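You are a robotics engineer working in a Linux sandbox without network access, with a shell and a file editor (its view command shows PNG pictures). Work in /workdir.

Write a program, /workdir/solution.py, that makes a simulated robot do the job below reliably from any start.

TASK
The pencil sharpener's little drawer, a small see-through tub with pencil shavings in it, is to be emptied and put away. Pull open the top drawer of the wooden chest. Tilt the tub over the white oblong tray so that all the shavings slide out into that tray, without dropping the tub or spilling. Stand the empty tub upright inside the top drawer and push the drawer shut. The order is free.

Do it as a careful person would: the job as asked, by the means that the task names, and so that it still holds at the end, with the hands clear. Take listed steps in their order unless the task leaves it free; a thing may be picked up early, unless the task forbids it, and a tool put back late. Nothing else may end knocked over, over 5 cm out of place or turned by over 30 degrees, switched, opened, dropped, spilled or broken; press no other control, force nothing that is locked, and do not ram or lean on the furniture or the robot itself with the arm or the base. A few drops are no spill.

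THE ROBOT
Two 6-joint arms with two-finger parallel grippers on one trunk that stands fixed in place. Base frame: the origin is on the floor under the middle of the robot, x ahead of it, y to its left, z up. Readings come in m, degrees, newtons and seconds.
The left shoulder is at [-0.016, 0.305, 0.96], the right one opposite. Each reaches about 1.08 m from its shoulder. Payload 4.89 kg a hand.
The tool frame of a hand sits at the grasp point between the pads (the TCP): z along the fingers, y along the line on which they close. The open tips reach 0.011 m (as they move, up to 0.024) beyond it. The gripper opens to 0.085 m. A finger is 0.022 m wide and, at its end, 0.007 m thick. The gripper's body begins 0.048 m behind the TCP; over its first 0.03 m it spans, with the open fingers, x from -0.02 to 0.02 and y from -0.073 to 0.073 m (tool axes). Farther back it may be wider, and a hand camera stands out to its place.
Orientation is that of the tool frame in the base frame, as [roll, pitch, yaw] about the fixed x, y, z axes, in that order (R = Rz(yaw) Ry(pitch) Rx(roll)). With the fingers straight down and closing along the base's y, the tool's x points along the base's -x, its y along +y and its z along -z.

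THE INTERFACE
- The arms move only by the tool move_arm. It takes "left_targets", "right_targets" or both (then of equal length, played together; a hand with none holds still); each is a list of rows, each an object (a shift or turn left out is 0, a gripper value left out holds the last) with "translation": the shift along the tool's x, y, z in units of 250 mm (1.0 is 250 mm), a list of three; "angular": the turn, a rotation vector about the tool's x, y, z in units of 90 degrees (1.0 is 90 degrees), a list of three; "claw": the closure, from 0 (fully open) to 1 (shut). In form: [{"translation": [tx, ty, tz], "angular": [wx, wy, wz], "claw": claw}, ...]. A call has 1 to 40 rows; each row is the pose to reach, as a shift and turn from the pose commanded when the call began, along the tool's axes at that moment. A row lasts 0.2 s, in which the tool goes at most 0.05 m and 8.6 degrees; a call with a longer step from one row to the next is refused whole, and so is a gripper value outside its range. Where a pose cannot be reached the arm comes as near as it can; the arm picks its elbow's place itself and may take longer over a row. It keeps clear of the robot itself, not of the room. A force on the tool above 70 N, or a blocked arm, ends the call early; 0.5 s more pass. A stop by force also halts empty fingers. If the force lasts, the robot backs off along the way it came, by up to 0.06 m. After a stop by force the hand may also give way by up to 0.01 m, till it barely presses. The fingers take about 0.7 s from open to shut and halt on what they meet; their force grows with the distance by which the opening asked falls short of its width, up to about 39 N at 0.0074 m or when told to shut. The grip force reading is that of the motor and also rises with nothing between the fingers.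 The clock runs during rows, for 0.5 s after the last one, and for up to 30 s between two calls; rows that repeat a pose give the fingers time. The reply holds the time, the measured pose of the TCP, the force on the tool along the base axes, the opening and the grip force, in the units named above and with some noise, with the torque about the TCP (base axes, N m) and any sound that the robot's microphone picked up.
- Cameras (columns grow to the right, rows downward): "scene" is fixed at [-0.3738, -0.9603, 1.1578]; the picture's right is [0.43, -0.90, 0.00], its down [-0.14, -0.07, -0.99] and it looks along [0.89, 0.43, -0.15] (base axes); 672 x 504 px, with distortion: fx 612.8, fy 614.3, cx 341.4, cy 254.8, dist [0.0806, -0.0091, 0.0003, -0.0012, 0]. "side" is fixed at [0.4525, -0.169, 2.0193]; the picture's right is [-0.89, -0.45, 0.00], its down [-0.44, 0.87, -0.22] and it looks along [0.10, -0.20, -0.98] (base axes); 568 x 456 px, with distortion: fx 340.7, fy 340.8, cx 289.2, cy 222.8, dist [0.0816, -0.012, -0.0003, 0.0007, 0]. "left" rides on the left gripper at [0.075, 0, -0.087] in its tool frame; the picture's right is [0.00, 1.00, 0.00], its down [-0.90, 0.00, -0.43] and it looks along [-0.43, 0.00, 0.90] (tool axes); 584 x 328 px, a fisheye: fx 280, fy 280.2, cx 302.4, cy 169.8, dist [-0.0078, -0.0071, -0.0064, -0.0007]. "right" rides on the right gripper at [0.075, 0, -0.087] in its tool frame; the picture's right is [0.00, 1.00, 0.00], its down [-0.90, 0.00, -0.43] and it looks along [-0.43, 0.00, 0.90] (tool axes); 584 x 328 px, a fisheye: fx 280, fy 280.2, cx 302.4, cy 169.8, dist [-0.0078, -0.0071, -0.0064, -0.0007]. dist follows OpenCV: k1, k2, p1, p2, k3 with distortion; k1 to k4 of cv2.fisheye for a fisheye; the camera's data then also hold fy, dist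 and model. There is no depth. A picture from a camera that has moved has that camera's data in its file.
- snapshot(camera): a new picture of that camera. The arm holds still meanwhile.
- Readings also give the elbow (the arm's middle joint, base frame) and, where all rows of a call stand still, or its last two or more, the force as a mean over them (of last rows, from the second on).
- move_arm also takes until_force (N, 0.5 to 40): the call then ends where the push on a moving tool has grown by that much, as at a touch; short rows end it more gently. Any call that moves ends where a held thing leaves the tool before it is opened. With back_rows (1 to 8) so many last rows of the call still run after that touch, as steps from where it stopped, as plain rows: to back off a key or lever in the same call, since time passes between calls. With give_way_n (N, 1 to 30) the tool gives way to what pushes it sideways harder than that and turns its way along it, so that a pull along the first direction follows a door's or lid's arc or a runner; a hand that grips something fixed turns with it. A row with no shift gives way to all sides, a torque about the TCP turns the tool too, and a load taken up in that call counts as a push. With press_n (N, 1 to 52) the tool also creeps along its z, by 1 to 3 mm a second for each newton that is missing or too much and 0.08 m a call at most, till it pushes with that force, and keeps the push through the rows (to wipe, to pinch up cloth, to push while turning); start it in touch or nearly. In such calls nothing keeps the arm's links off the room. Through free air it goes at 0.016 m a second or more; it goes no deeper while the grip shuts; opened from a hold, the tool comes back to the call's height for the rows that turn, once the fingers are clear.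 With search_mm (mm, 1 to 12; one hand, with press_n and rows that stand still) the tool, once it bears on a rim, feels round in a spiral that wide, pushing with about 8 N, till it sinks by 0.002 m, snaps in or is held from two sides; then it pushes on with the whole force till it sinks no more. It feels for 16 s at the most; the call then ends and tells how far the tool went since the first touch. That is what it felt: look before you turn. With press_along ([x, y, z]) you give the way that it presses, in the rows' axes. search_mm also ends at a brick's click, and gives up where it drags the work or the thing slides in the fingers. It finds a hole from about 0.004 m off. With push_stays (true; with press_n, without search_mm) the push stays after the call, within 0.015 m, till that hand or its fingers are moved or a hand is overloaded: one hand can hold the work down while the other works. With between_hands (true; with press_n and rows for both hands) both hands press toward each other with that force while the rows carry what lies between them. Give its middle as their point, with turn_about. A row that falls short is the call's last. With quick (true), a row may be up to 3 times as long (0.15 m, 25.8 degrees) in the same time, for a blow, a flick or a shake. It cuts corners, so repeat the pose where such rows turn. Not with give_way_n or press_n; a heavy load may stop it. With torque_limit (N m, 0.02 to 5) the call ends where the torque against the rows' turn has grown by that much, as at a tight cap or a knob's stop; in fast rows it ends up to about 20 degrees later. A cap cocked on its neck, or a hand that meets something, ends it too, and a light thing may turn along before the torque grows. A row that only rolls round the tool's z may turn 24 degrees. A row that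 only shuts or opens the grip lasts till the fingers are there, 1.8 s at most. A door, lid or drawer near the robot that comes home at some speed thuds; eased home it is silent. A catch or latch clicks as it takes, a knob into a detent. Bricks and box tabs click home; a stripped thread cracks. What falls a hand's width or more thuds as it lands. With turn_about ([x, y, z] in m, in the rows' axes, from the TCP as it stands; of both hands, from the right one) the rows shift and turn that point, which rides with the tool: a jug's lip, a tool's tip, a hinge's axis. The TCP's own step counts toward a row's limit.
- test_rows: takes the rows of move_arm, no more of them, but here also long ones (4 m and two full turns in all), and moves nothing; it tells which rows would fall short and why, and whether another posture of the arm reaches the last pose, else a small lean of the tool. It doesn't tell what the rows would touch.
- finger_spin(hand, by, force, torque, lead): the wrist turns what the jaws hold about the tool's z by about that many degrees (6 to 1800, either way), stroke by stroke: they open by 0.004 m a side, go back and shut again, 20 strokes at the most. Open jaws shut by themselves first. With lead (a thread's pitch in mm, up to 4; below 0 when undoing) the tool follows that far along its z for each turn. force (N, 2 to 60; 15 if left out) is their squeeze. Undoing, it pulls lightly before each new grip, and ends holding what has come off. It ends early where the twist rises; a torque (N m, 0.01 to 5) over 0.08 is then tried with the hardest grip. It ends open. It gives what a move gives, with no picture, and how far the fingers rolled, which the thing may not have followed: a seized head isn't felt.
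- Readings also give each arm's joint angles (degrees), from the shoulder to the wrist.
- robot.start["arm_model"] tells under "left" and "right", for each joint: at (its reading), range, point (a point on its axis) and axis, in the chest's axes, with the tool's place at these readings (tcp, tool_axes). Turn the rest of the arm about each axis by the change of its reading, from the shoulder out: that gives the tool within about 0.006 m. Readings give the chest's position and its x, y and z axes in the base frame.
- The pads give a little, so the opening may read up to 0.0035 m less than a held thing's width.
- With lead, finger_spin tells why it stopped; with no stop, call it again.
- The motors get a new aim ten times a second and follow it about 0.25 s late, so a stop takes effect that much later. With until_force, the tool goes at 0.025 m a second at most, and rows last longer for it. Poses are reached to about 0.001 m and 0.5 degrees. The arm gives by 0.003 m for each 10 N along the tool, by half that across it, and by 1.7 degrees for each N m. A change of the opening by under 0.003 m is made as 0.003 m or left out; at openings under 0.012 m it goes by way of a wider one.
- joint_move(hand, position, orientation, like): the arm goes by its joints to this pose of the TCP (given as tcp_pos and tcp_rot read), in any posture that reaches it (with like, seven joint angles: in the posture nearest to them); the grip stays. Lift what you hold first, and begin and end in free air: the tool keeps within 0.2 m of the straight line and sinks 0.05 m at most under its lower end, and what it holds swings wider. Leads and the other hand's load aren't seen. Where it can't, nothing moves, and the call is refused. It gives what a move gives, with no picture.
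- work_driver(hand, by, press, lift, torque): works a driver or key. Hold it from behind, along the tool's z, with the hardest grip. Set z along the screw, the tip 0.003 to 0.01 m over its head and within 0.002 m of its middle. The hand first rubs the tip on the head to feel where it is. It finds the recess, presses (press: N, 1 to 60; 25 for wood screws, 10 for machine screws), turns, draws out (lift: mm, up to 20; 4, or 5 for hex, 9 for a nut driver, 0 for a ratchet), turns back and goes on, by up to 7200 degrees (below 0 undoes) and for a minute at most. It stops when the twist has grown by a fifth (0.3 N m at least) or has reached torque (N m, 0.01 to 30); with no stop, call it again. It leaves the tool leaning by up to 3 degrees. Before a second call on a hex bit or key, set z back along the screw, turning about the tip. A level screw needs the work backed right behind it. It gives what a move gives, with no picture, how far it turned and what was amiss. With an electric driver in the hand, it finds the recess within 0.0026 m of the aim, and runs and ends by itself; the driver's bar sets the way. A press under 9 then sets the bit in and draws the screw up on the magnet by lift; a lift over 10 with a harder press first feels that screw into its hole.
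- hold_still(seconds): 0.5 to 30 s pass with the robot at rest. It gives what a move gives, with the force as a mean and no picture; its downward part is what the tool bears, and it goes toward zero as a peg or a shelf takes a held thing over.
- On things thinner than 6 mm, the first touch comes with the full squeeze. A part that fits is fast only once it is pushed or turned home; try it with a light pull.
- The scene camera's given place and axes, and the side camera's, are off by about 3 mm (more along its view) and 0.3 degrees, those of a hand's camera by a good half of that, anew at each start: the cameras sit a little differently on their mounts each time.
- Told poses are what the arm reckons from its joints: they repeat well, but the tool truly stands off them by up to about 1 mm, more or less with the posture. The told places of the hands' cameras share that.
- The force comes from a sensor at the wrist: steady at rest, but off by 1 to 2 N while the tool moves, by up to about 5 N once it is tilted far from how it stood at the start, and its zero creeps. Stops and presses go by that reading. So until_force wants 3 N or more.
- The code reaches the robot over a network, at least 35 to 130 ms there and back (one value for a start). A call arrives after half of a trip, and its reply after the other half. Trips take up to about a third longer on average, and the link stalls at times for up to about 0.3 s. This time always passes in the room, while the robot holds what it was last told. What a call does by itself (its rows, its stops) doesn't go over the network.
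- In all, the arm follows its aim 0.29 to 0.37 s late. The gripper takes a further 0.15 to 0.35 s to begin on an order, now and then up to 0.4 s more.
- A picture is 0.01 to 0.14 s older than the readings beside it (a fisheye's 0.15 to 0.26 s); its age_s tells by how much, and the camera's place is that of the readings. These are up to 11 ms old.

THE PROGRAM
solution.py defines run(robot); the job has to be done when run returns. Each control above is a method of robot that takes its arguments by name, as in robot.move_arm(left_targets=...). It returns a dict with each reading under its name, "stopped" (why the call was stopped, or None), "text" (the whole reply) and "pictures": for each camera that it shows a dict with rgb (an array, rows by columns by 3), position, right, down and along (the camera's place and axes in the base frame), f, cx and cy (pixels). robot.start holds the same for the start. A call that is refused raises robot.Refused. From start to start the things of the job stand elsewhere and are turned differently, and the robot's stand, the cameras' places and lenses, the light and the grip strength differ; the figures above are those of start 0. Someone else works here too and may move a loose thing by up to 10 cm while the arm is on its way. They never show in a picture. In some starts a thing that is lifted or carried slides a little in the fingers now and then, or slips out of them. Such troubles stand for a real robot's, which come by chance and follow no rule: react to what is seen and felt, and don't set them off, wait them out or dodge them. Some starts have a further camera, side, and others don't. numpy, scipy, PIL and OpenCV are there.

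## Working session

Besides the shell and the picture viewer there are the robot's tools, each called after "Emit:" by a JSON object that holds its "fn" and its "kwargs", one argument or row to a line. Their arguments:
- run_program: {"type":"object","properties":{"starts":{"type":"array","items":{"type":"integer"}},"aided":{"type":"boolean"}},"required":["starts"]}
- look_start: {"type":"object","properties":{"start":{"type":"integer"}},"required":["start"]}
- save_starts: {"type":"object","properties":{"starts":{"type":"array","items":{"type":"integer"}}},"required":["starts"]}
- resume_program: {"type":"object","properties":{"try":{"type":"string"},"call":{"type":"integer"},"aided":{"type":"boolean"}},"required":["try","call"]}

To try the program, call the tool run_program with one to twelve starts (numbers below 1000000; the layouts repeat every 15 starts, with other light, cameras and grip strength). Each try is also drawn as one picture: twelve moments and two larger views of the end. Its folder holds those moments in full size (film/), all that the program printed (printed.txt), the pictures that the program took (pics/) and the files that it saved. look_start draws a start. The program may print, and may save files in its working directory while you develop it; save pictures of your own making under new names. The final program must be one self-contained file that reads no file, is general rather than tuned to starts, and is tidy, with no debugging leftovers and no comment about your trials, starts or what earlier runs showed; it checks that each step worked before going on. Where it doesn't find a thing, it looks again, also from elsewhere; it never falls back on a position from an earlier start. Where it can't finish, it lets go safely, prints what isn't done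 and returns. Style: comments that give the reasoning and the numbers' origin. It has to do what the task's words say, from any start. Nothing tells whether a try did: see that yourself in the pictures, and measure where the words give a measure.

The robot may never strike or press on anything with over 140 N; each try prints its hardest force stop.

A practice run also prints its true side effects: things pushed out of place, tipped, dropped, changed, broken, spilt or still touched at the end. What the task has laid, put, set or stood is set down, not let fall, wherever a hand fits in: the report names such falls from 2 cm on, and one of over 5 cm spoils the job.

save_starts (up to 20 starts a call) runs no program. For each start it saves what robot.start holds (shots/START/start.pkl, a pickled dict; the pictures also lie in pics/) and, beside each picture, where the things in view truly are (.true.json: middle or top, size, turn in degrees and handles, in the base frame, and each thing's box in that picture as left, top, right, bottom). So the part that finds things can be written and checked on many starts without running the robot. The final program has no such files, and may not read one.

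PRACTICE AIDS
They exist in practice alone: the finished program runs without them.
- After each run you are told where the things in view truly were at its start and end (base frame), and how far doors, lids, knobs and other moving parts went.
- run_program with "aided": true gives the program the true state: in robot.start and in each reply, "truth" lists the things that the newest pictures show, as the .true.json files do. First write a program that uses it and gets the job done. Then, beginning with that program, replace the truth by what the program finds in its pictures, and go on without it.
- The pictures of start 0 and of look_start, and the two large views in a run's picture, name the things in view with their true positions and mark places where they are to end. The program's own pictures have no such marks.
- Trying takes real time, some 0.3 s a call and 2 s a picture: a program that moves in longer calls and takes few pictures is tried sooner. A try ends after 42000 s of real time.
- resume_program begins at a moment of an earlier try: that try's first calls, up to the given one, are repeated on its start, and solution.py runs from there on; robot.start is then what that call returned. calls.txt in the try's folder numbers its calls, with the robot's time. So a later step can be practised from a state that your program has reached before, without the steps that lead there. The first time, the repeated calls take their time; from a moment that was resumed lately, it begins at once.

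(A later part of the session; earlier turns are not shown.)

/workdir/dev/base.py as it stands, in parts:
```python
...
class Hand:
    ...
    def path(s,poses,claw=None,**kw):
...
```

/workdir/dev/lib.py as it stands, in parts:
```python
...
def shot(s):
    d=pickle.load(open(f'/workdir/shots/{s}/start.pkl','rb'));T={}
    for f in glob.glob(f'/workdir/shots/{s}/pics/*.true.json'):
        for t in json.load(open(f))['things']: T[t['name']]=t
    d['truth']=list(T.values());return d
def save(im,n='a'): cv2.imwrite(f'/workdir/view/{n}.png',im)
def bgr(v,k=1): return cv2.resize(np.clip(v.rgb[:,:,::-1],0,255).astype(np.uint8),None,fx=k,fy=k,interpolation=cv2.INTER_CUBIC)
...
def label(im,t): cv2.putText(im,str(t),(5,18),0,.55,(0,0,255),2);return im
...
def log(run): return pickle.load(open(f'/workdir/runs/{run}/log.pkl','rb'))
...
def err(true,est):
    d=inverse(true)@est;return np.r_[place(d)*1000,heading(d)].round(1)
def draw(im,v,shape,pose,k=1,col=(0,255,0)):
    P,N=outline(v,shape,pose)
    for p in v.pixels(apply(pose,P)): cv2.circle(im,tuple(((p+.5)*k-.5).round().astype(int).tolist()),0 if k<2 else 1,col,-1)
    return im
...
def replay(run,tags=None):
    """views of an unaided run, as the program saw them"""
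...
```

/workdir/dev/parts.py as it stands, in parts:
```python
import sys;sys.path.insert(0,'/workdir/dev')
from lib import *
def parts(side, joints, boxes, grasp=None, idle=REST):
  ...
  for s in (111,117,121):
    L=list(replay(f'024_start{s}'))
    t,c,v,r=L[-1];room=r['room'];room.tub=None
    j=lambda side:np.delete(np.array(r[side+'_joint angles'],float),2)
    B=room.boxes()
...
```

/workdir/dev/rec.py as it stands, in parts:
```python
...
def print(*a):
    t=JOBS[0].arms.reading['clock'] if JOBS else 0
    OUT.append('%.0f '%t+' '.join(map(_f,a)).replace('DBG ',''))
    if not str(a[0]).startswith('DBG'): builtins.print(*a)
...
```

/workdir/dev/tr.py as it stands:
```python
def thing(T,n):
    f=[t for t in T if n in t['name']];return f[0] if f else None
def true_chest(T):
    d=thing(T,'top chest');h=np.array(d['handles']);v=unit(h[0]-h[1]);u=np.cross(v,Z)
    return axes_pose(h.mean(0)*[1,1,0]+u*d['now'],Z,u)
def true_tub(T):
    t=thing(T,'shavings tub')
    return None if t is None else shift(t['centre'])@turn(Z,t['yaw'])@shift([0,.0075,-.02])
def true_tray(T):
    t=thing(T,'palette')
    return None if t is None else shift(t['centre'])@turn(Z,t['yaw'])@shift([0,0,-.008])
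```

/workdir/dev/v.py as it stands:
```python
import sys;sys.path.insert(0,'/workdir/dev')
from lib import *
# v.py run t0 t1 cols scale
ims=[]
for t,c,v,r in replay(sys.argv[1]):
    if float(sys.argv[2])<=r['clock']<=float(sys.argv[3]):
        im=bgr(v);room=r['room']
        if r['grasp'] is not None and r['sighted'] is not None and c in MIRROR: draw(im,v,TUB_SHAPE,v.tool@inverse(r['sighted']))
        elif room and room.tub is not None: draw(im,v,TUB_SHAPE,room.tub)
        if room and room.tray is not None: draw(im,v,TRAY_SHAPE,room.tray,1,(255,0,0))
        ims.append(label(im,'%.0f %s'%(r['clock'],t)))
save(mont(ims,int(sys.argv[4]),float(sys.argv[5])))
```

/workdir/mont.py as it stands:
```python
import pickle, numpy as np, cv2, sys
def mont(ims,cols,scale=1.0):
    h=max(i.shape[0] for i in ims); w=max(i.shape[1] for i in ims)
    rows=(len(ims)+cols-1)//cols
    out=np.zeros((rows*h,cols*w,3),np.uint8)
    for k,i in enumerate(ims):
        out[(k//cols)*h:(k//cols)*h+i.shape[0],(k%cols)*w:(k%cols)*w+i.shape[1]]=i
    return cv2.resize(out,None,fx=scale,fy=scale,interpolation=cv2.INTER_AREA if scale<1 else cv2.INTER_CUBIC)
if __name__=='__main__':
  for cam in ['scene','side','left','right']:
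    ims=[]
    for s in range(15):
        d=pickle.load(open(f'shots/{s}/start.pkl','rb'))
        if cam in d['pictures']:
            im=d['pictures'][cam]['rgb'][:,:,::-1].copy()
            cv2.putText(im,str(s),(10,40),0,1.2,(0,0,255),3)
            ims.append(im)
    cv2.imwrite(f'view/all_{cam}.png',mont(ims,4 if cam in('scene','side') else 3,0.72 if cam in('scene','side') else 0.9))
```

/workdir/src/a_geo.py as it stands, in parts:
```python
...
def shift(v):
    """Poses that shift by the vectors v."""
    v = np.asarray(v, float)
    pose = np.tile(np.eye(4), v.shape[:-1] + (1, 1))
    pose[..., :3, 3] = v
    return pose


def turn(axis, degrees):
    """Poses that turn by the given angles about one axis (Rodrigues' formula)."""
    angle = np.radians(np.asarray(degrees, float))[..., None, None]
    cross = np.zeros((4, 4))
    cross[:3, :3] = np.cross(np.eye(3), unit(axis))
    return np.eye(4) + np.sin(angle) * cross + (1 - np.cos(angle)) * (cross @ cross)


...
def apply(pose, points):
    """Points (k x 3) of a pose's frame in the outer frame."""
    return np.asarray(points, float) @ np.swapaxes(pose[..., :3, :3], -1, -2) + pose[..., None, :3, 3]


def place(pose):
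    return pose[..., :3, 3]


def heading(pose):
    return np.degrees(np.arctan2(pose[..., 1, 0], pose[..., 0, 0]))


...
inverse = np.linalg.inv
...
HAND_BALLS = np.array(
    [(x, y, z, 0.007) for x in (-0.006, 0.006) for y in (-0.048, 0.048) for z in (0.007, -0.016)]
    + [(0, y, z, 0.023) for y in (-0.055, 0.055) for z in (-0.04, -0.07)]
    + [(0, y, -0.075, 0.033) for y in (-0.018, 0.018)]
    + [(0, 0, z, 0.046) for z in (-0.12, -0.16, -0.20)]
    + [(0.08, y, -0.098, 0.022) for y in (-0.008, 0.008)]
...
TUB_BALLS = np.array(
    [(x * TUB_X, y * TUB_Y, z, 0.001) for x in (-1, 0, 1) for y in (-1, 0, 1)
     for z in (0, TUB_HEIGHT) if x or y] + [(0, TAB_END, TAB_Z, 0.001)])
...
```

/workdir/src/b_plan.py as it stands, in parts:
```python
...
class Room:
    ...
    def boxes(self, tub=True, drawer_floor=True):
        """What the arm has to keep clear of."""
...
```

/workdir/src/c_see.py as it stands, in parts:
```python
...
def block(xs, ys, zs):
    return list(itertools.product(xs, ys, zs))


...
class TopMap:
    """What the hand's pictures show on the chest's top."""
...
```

View /workdir/runs/024_start118/film.png

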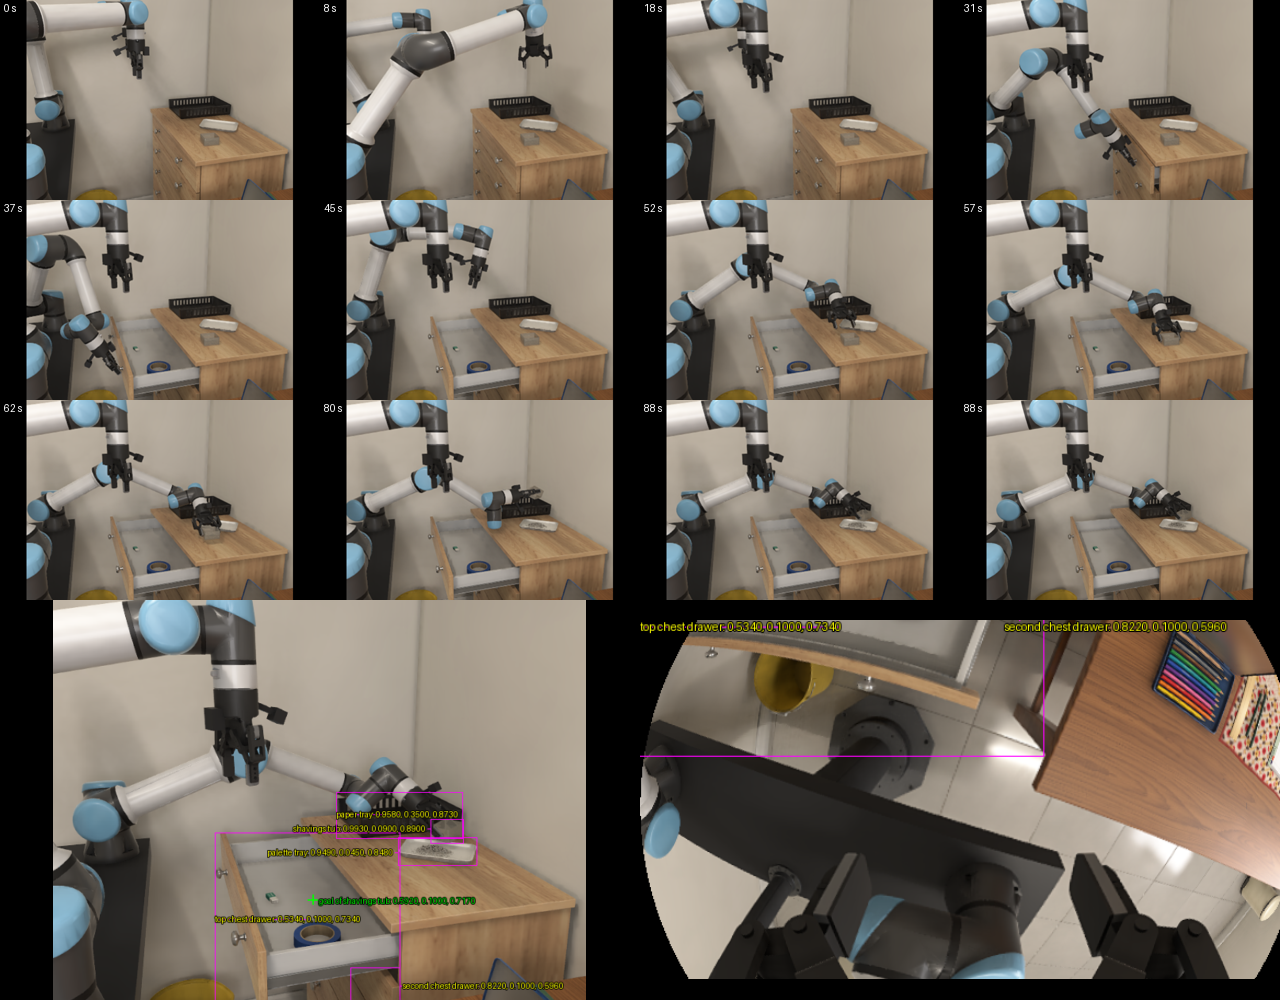

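```bash
cd /workdir && cat runs/024_start118/printed.txt | head -40; cat > /tmp/t2.py <<'E'
import sys;sys.path.insert(0,'/workdir/dev')
from parts import *
L=list(replay('024_start118'))
for t,c,v,r in L[-4:]:
    room=r['room'];j=lambda side:np.delete(np.array(r[side+'_joint angles'],float),2)
    print(t,r['clock'],j('left'),parts('left',j('left'),room.boxes(tub=False),r['grasp'],j('right')),r['left_contact_force'])
    if r['grasp'] is not None: print(inverse(r['grasp']), )
for b in room.clutter: print(inverse(b[0]),b[1])
print(HAND_BALLS, len(HAND_BALLS),len(TUB_BALLS))
E
python3 /tmp/t2.py; python3 dev/v.py 024_start118 55 90 2 1
```

```text
Stopped: found no way to put the tub back
take_tub 59.8 [ 16.7  63.6  52.8 133.6  38.  111.5] [('box4', (-0.001, -13)), ('box5', (-0.001, -13)), ('box0', (0.006, 12)), ('box17', (0.06, -18))] [-1.5, -0.5, 2.5]
[[ 0.     0.588  0.809 -0.017]
 [ 1.    -0.     0.    -0.   ]
 [ 0.     0.809 -0.588  0.015]
 [ 0.     0.     0.     1.   ]]
reach_tray 66.7 [  1.7  69.1  40.6 144.   45.  134.4] [('box0', (0.001, 0)), ('box15', (0.016, -11)), ('box4', (0.031, -17)), ('box5', (0.031, -17))] [-1.4, 0.9, -0.1]
[[ 0.     0.588  0.809 -0.017]
 [ 1.    -0.     0.    -0.   ]
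 [ 0.     0.809 -0.588  0.015]
 [ 0.     0.     0.     1.   ]]
pour 71.0 [ 13.4  65.6  36.  139.4  93.4  98.3] [('box15', (0.021, -3)), ('box4', (0.032, -3)), ('box5', (0.032, -3)), ('box6', (0.053, -13))] [0.2, 2.8, -2.0]
[[ 0.     0.588  0.809 -0.017]
 [ 1.    -0.     0.    -0.   ]
 [ 0.     0.809 -0.588  0.015]
 [ 0.     0.     0.     1.   ]]
pour 81.8 [ 21.3  65.6  56.8 215.7 116.   21.3] [('box4', (0.011, 0)), ('box5', (0.011, 0)), ('box0', (0.013, 12)), ('beam', (0.063, 15))] [0.6, 3.0, -5.7]
[[ 0.076  0.543  0.836 -0.016]
 [ 0.996 -0.008 -0.085  0.002]
 [-0.04   0.84  -0.542  0.012]
 [ 0.     0.     0.     1.   ]]
[[ 1.    -0.007  0.     0.942]
 [ 0.007  1.     0.     0.366]
 [ 0.     0.     1.     0.875]
 [ 0.     0.     0.     1.   ]] [0.169 0.138 0.035]
[[-0.006 -0.048  0.007  0.007]
 [-0.006 -0.048 -0.016  0.007]
 [-0.006  0.048  0.007  0.007]
 [-0.006  0.048 -0.016  0.007]
 [ 0.006 -0.048  0.007  0.007]
 [ 0.006 -0.048 -0.016  0.007]
 [ 0.006  0.048  0.007  0.007]
 [ 0.006  0.048 -0.016  0.007]
 [ 0.    -0.055 -0.04   0.023]
 [ 0.    -0.055 -0.07   0.023]
 [ 0.     0.055 -0.04   0.023]
 [ 0.     0.055 -0.07   0.023]
 [ 0.    -0.018 -0.075  0.033]
 [ 0.     0.018 -0.075  0.033]
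 [ 0.     0.    -0.12   0.046]
 [ 0.     0.    -0.16   0.046]
 [ 0.     0.    -0.2    0.046]
 [ 0.08  -0.008 -0.098  0.022]
 [ 0.08   0.008 -0.098  0.022]
 [-0.043  0.    -0.1    0.025]] 20 17
```

View /workdir/view/a.png

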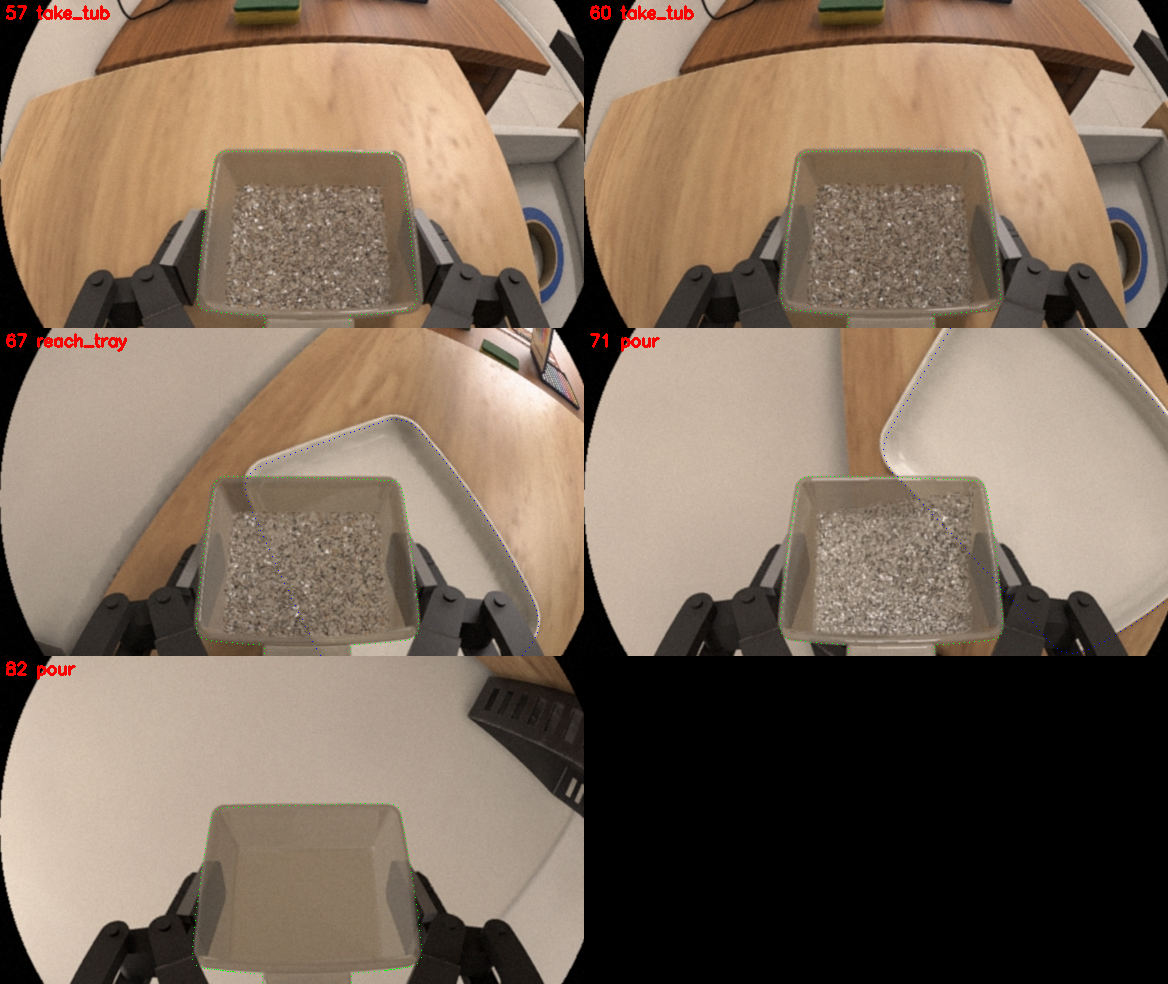

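```bash
cd /workdir && cat dev/tr.py; cat dev/study.py; cat > /tmp/t3.py <<'E'
import sys;sys.path.insert(0,'/workdir/dev')
from lib import *
import os
for f in sorted(glob.glob('/workdir/runs/02[14]_start*')):
    run=os.path.basename(f);s=int(run.split('start')[1])
    T={t['name']:t for t in shot(s%15)['truth']}
    if s==105: print(T['paper tray'])
    rs=[r['room'] for t,c,p,r in log(run) if r['room'] and r['room']['tub'] is not None]
    room=rs[0]
    p=T['paper tray']
    c=np.array(p.get('middle',p.get('pos')));sz=np.array(p['size'])
    P=shift(c)@turn(Z,p['turn'] if np.ndim(p['turn'])==0 else p['turn'][-1])
    cor=apply(P,np.array(block(*[(-.5,.5)]*3))*sz)
    b=room['clutter'][0]
    loc=apply(b[0],cor)
    print(run,len(room['clutter']),'excess',((loc.max(0)-b[1])*1000).round(),((-loc.min(0)-b[1])*1000).round(),round(heading(inverse(room['chest'])@inverse(b[0]))),(place(room['tub'])-T['shavings tub']['middle'])[:2].round(3),(place(room['tray'])-T['palette tray']['middle'])[:2].round(3))
E
python3 /tmp/t3.py
```

```text
def thing(T,n):
    f=[t for t in T if n in t['name']];return f[0] if f else None
def true_chest(T):
    d=thing(T,'top chest');h=np.array(d['handles']);v=unit(h[0]-h[1]);u=np.cross(v,Z)
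    return axes_pose(h.mean(0)*[1,1,0]+u*d['now'],Z,u)
def true_tub(T):
    t=thing(T,'shavings tub')
    return None if t is None else shift(t['centre'])@turn(Z,t['yaw'])@shift([0,.0075,-.02])
def true_tray(T):
    t=thing(T,'palette')
    return None if t is None else shift(t['centre'])@turn(Z,t['yaw'])@shift([0,0,-.008])
import sys,time,pickle,json,glob
for f in('a_geo','b_plan'): exec(open(f'/workdir/src/{f}.py').read())
np.set_printoptions(precision=3,suppress=True,linewidth=200)
def shot(s):
    d=pickle.load(open(f'/workdir/shots/{s}/start.pkl','rb'));T={}
    for f in glob.glob(f'/workdir/shots/{s}/pics/*.true.json'):
        for t in json.load(open(f))['things']: T[t['name']]=t
    d['truth']=list(T.values());return d
exec(open('/workdir/dev/tr.py').read())
def study(room,tag):
    t=time.time()
    try: side,y,g,d=plan_pull(room)
    except Trouble as e: print(tag,e);return
    room.opening=d;room.contents=[box(room.drawer(),(.13,.25),(-.28,-.16),(.717,.747)),box(room.drawer(),(.11,.15),(.01,.07),(.717,.747))]
    s=f'{tag} pull {side} {y} tilt {180-lean(g):.0f} d {d:.2f} |'
    c,side,g=plan_pick(room)
    if side is None: print(s,'NO PICK',len(tub_grasps(room)),place(room.tub),heading(room.tub).round(),place(room.tray));return
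    for last in POUR_ENDS:
        c2,way,tilts,tubs=plan_pour(side,g,lifted(plan_take(side,g,room)[1]@inverse(g)),room,last)
        if way is not None: break
    s+=f' last {last}'
    q=joints_for(side,tubs@g)
    dn=-tubs[18][2,:3]
    s+=f' pick {side} c {c:.2f} bear {heading(g):.0f} tilt {180-lean(g):.0f} pour c {c2:.2f} az {np.degrees(np.arctan2(dn[1],dn[0])):.0f} low {apply(tubs[[16,20,24]],TUB_BALLS[:,:3])[...,2].min(-1)-.84} carryz {place(way)[:,2].max()-.84:.3f} j3 {q[:,2].min():.0f}'
    way,tub=plan_stow(side,g,tubs[0],room)
    s+=' NO STOW' if way is None else f' stow {place(inverse(room.drawer())@tub)[:2]} {heading(inverse(room.chest)@tub@g):.0f}'
    print(s,f'{time.time()-t:.1f}s',flush=True)
def room_of(T):
    room=Room(true_chest(T));room.tub=true_tub(T);room.tray=true_tray(T)
    room.clutter=[box(room.chest,(.04,.44),(.09,.38),(.84,.91))]
    return room
def random_room(s):
    r=np.random.default_rng(s);room=room_of(shot(int(r.integers(15)))['truth'])
    while 1:
        room.tub=room.chest@shift([r.uniform(.05,.41),r.uniform(-.355,.0),.84])@turn(Z,r.uniform(0,360))
        room.tray=room.chest@shift([r.uniform(.1,.37),r.uniform(-.31,-.02),.84])@turn(Z,r.uniform(0,360))
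        if box_distance(box(room.tray,(-.1,.1),(-.07,.07),(0,.1)),place(room.tub)[None])[0]>.062 and np.linalg.norm((place(room.tub)-SHOULDER)[:2])<1.05 and np.linalg.norm((place(room.tray)-SHOULDER)[:2])<1.10: return room
if __name__=='__main__':
    if len(sys.argv)==1:
        for s in range(15): study(room_of(shot(s)['truth']),s)
    else:
        for s in range(int(sys.argv[1]),int(sys.argv[2])): study(random_room(s),s)Traceback (most recent call last):
  File "/tmp/t3.py", line 7, in <module>
    if s==105: print(T['paper tray'])
                     ~^^^^^^^^^^^^^^
KeyError: 'paper tray'
```

```bash
cd /workdir && cat > /tmp/t3.py <<'E'
import sys;sys.path.insert(0,'/workdir/dev')
from lib import *
for s in range(15):
    T=shot(s)['truth'];ch=true_chest(T)
    print(s,[t['name'] for t in T] if s==0 else '')
    p=thing(T,'paper')
    if p: print(p, apply(inverse(ch),[p['centre']]))
E
python3 /tmp/t3.py; grep -l "paper" shots/*/pics/*.true.json | head; grep -rl "paper tray" runs --include=*.txt --include=*.json | head
```

```text
0 ['top chest drawer', 'shavings tub', 'palette tray']
1 
2 
3 
4 
5 
6 
7 
8 
9 
10 
11 
12 
13 
14 
shots/27/pics/000_left.true.json
shots/27/pics/000_right.true.json
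shots/27/pics/000_scene.true.json
shots/27/pics/000_side.true.json
```

```bash
cd /workdir && cat shots/27/pics/000_side.true.json | head -60
```

```text
(no output)
```

```bash
cd /workdir && cat > /tmp/t3.py <<'E'
import sys;sys.path.insert(0,'/workdir/dev')
from lib import *
import os
for s in range(80):
    T=shot(s)['truth']
    n=[t['name'] for t in T]
    T0=shot(s%15)['truth']
    d=[np.abs(np.array(thing(T,k)['centre'])-thing(T0,k)['centre']).max() for k in('tub','palette','top chest') if thing(T,k) and thing(T0,k)]
    if len(n)!=3 or max(d)>.001: print(s,n,d)
print(os.path.getmtime('shots/27/pics/000_side.true.json'),os.path.getmtime('shots/28/pics/000_side.true.json'))
for f in sorted(glob.glob('/workdir/runs/02[14]_start*')):
    run=os.path.basename(f);s=int(run.split('start')[1]);T=shot(s%15)['truth']
    room=[r['room'] for t,c,p,r in log(run) if r['room'] and r['room']['tub'] is not None][0]
    ch=true_chest(T)
    print(run,s%15,[(place(inverse(ch)@inverse(b[0]))[:2],b[1][:2],heading(inverse(ch)@inverse(b[0])).round(1)) for b in room['clutter']],err(true_tub(T),room['tub']),err(true_tray(T),room['tray']),err(ch,room['chest']))
E
python3 /tmp/t3.py
```

```text
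17 ['top chest drawer', 'shavings tub', 'palette tray'] [np.float64(0.0010000000000000009), np.float64(0.0), np.float64(0.0)]
20 ['top chest drawer', 'shavings tub', 'palette tray'] [np.float64(0.0010000000000000009), np.float64(0.0), np.float64(0.0)]
26 ['top chest drawer', 'shavings tub', 'palette tray'] [np.float64(0.0010000000000000009), np.float64(0.0), np.float64(0.0)]
27 ['top chest drawer', 'shavings tub', 'palette tray', 'paper tray'] [np.float64(0.0), np.float64(0.0), np.float64(0.0)]
32 ['top chest drawer', 'shavings tub', 'palette tray'] [np.float64(0.0010000000000000009), np.float64(0.0), np.float64(0.0)]
41 ['top chest drawer', 'shavings tub', 'palette tray'] [np.float64(0.0010000000000000009), np.float64(0.0), np.float64(0.0)]
47 ['top chest drawer', 'shavings tub', 'palette tray'] [np.float64(0.0010000000000000009), np.float64(0.0), np.float64(0.0)]
77 ['top chest drawer', 'shavings tub', 'palette tray'] [np.float64(0.0010000000000000009), np.float64(0.0), np.float64(0.0)]
0.0 0.0
021_start105 0 [(array([0.28 , 0.261]), array([0.142, 0.187]), np.float64(90.2))] [-2.4  2.2  0.  -0.8] [   1.7    0.9    0.  -179.9] [4.1 2.7 0.  0.2]
021_start106 1 [(array([0.259, 0.234]), array([0.158, 0.205]), np.float64(89.9))] [-1.2 -0.2  0.   0.3] [-0.9 -0.3  0.  -0.2] [ 0.5 -6.6  0.  -0.1]
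021_start107 2 [(array([0.26 , 0.277]), array([0.203, 0.125]), np.float64(0.1))] [ 2.4 -0.8  0.  -0.1] [ 1.4 -1.1  0.  -0.1] [0.4 2.3 0.  0.1]
021_start108 3 [(array([0.257, 0.204]), array([0.205, 0.161]), np.float64(0.2))] [ 3.4 -1.5  0.  -0.5] [-0.5  4.   0.   0.6] [-0.6  4.2  0.   0.2]
024_start109 4 [(array([0.253, 0.175]), array([0.167, 0.209]), np.float64(89.5))] [ 1.1 -2.   0.   0.3] [0.5 2.5 0.  0.4] [-1.9  2.1  0.   0. ]
024_start110 5 [(array([0.295, 0.258]), array([0.144, 0.167]), np.float64(90.0))] [-0.2 -1.5  0.   0.5] [-0.2  1.3  0.  -0.2] [-0.7  3.3  0.  -0. ]
024_start111 6 [(array([0.261, 0.291]), array([0.111, 0.204]), np.float64(88.5))] [-0.4 -1.2  0.  -0.1] [  0.3  -1.    0.  179.7] [-0.   3.   0.  -0.2]
024_start112 7 [(array([0.295, 0.261]), array([0.17, 0.14]), np.float64(0.1))] [ 3.  -0.8  0.   0.4] [ 1.7 -1.1  0.  -0. ] [2.8 1.5 0.  0.1]
024_start113 8 [(array([0.198, 0.252]), array([0.191, 0.136]), np.float64(0.2))] [ 1.7  0.4  0.  -0.7] [  0.7  -2.7   0.  179.9] [ -4.1 -12.4   0.    0.2]
024_start114 9 [(array([0.21, 0.26]), array([0.143, 0.193]), np.float64(89.8))] [-0.6 -0.2  0.   0.4] [-0.5  0.7  0.  -0.6] [ 1.7  4.3  0.  -0.2]
024_start115 10 [(array([0.263, 0.277]), array([0.115, 0.202]), np.float64(89.8))] [ 0.6  0.2  0.  -0.5] [  -0.5    0.3    0.  -179.8] [ 0.5 -6.4  0.  -0.2]
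024_start116 11 [(array([0.206, 0.255]), array([0.197, 0.134]), np.float64(0.3))] [-1.2  1.5  0.   0.6] [-0.7  0.9  0.  -0. ] [ -1.9 -11.    0.    0.3]
024_start117 12 [(array([0.255, 0.244]), array([0.208, 0.15 ]), np.float64(0.2))] [ 1.4  0.1  0.  -0.2] [ 0.8 -1.2  0.   0.9] [ 0.6 -5.4  0.   0.2]
024_start118 13 [(array([0.292, 0.266]), array([0.169, 0.138]), np.float64(0.4))] [ 1.5 -1.3  0.   0. ] [  -2.3    0.5    0.  -179.7] [-1.   3.1  0.   0.4]
024_start119 14 [(array([0.29 , 0.258]), array([0.142, 0.173]), np.float64(90.3))] [1.4 1.9 0.  0.3] [ 0.6  1.3  0.  -0. ] [ 1.  -0.9  0.   0.3]
024_start121 1 [(array([0.259, 0.236]), array([0.157, 0.207]), np.float64(88.9))] [2.9 0.1 0.  0.5] [ 2.6 -0.4  0.  -0.1] [ 1.  -2.3  0.   0.1]
```

```bash
cd /workdir && cat > /tmp/t4.py <<'E'
import sys;sys.path.insert(0,'/workdir/dev')
from lib import *
ims=[]
for s in (111,115,118,109):
    L=list(replay(f'024_start{s}'))
    vs=[v for t,c,v,r in L if t=='survey'][:2]
    room=[r['room'] for t,c,v,r in L if r['room'] and r['room'].tub is not None][0]
    top=TopMap(vs,room.chest)
    for v in vs:
        im=bgr(v)
        for b in room.clutter: draw(im,v,[np.array(block(*[(-1,1)]*3))*b[1]],inverse(b[0]))
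        ims.append(label(im,s))
    m=np.dstack([top.taken*255,top.seen[0]*120,top.seen[1]*120]).astype(np.uint8)[::-1,::-1]
    ims.append(cv2.resize(m,(584,328),interpolation=cv2.INTER_NEAREST))
save(mont(ims,3,.9))
E
python3 /tmp/t4.py
```

```text
(no output)
```

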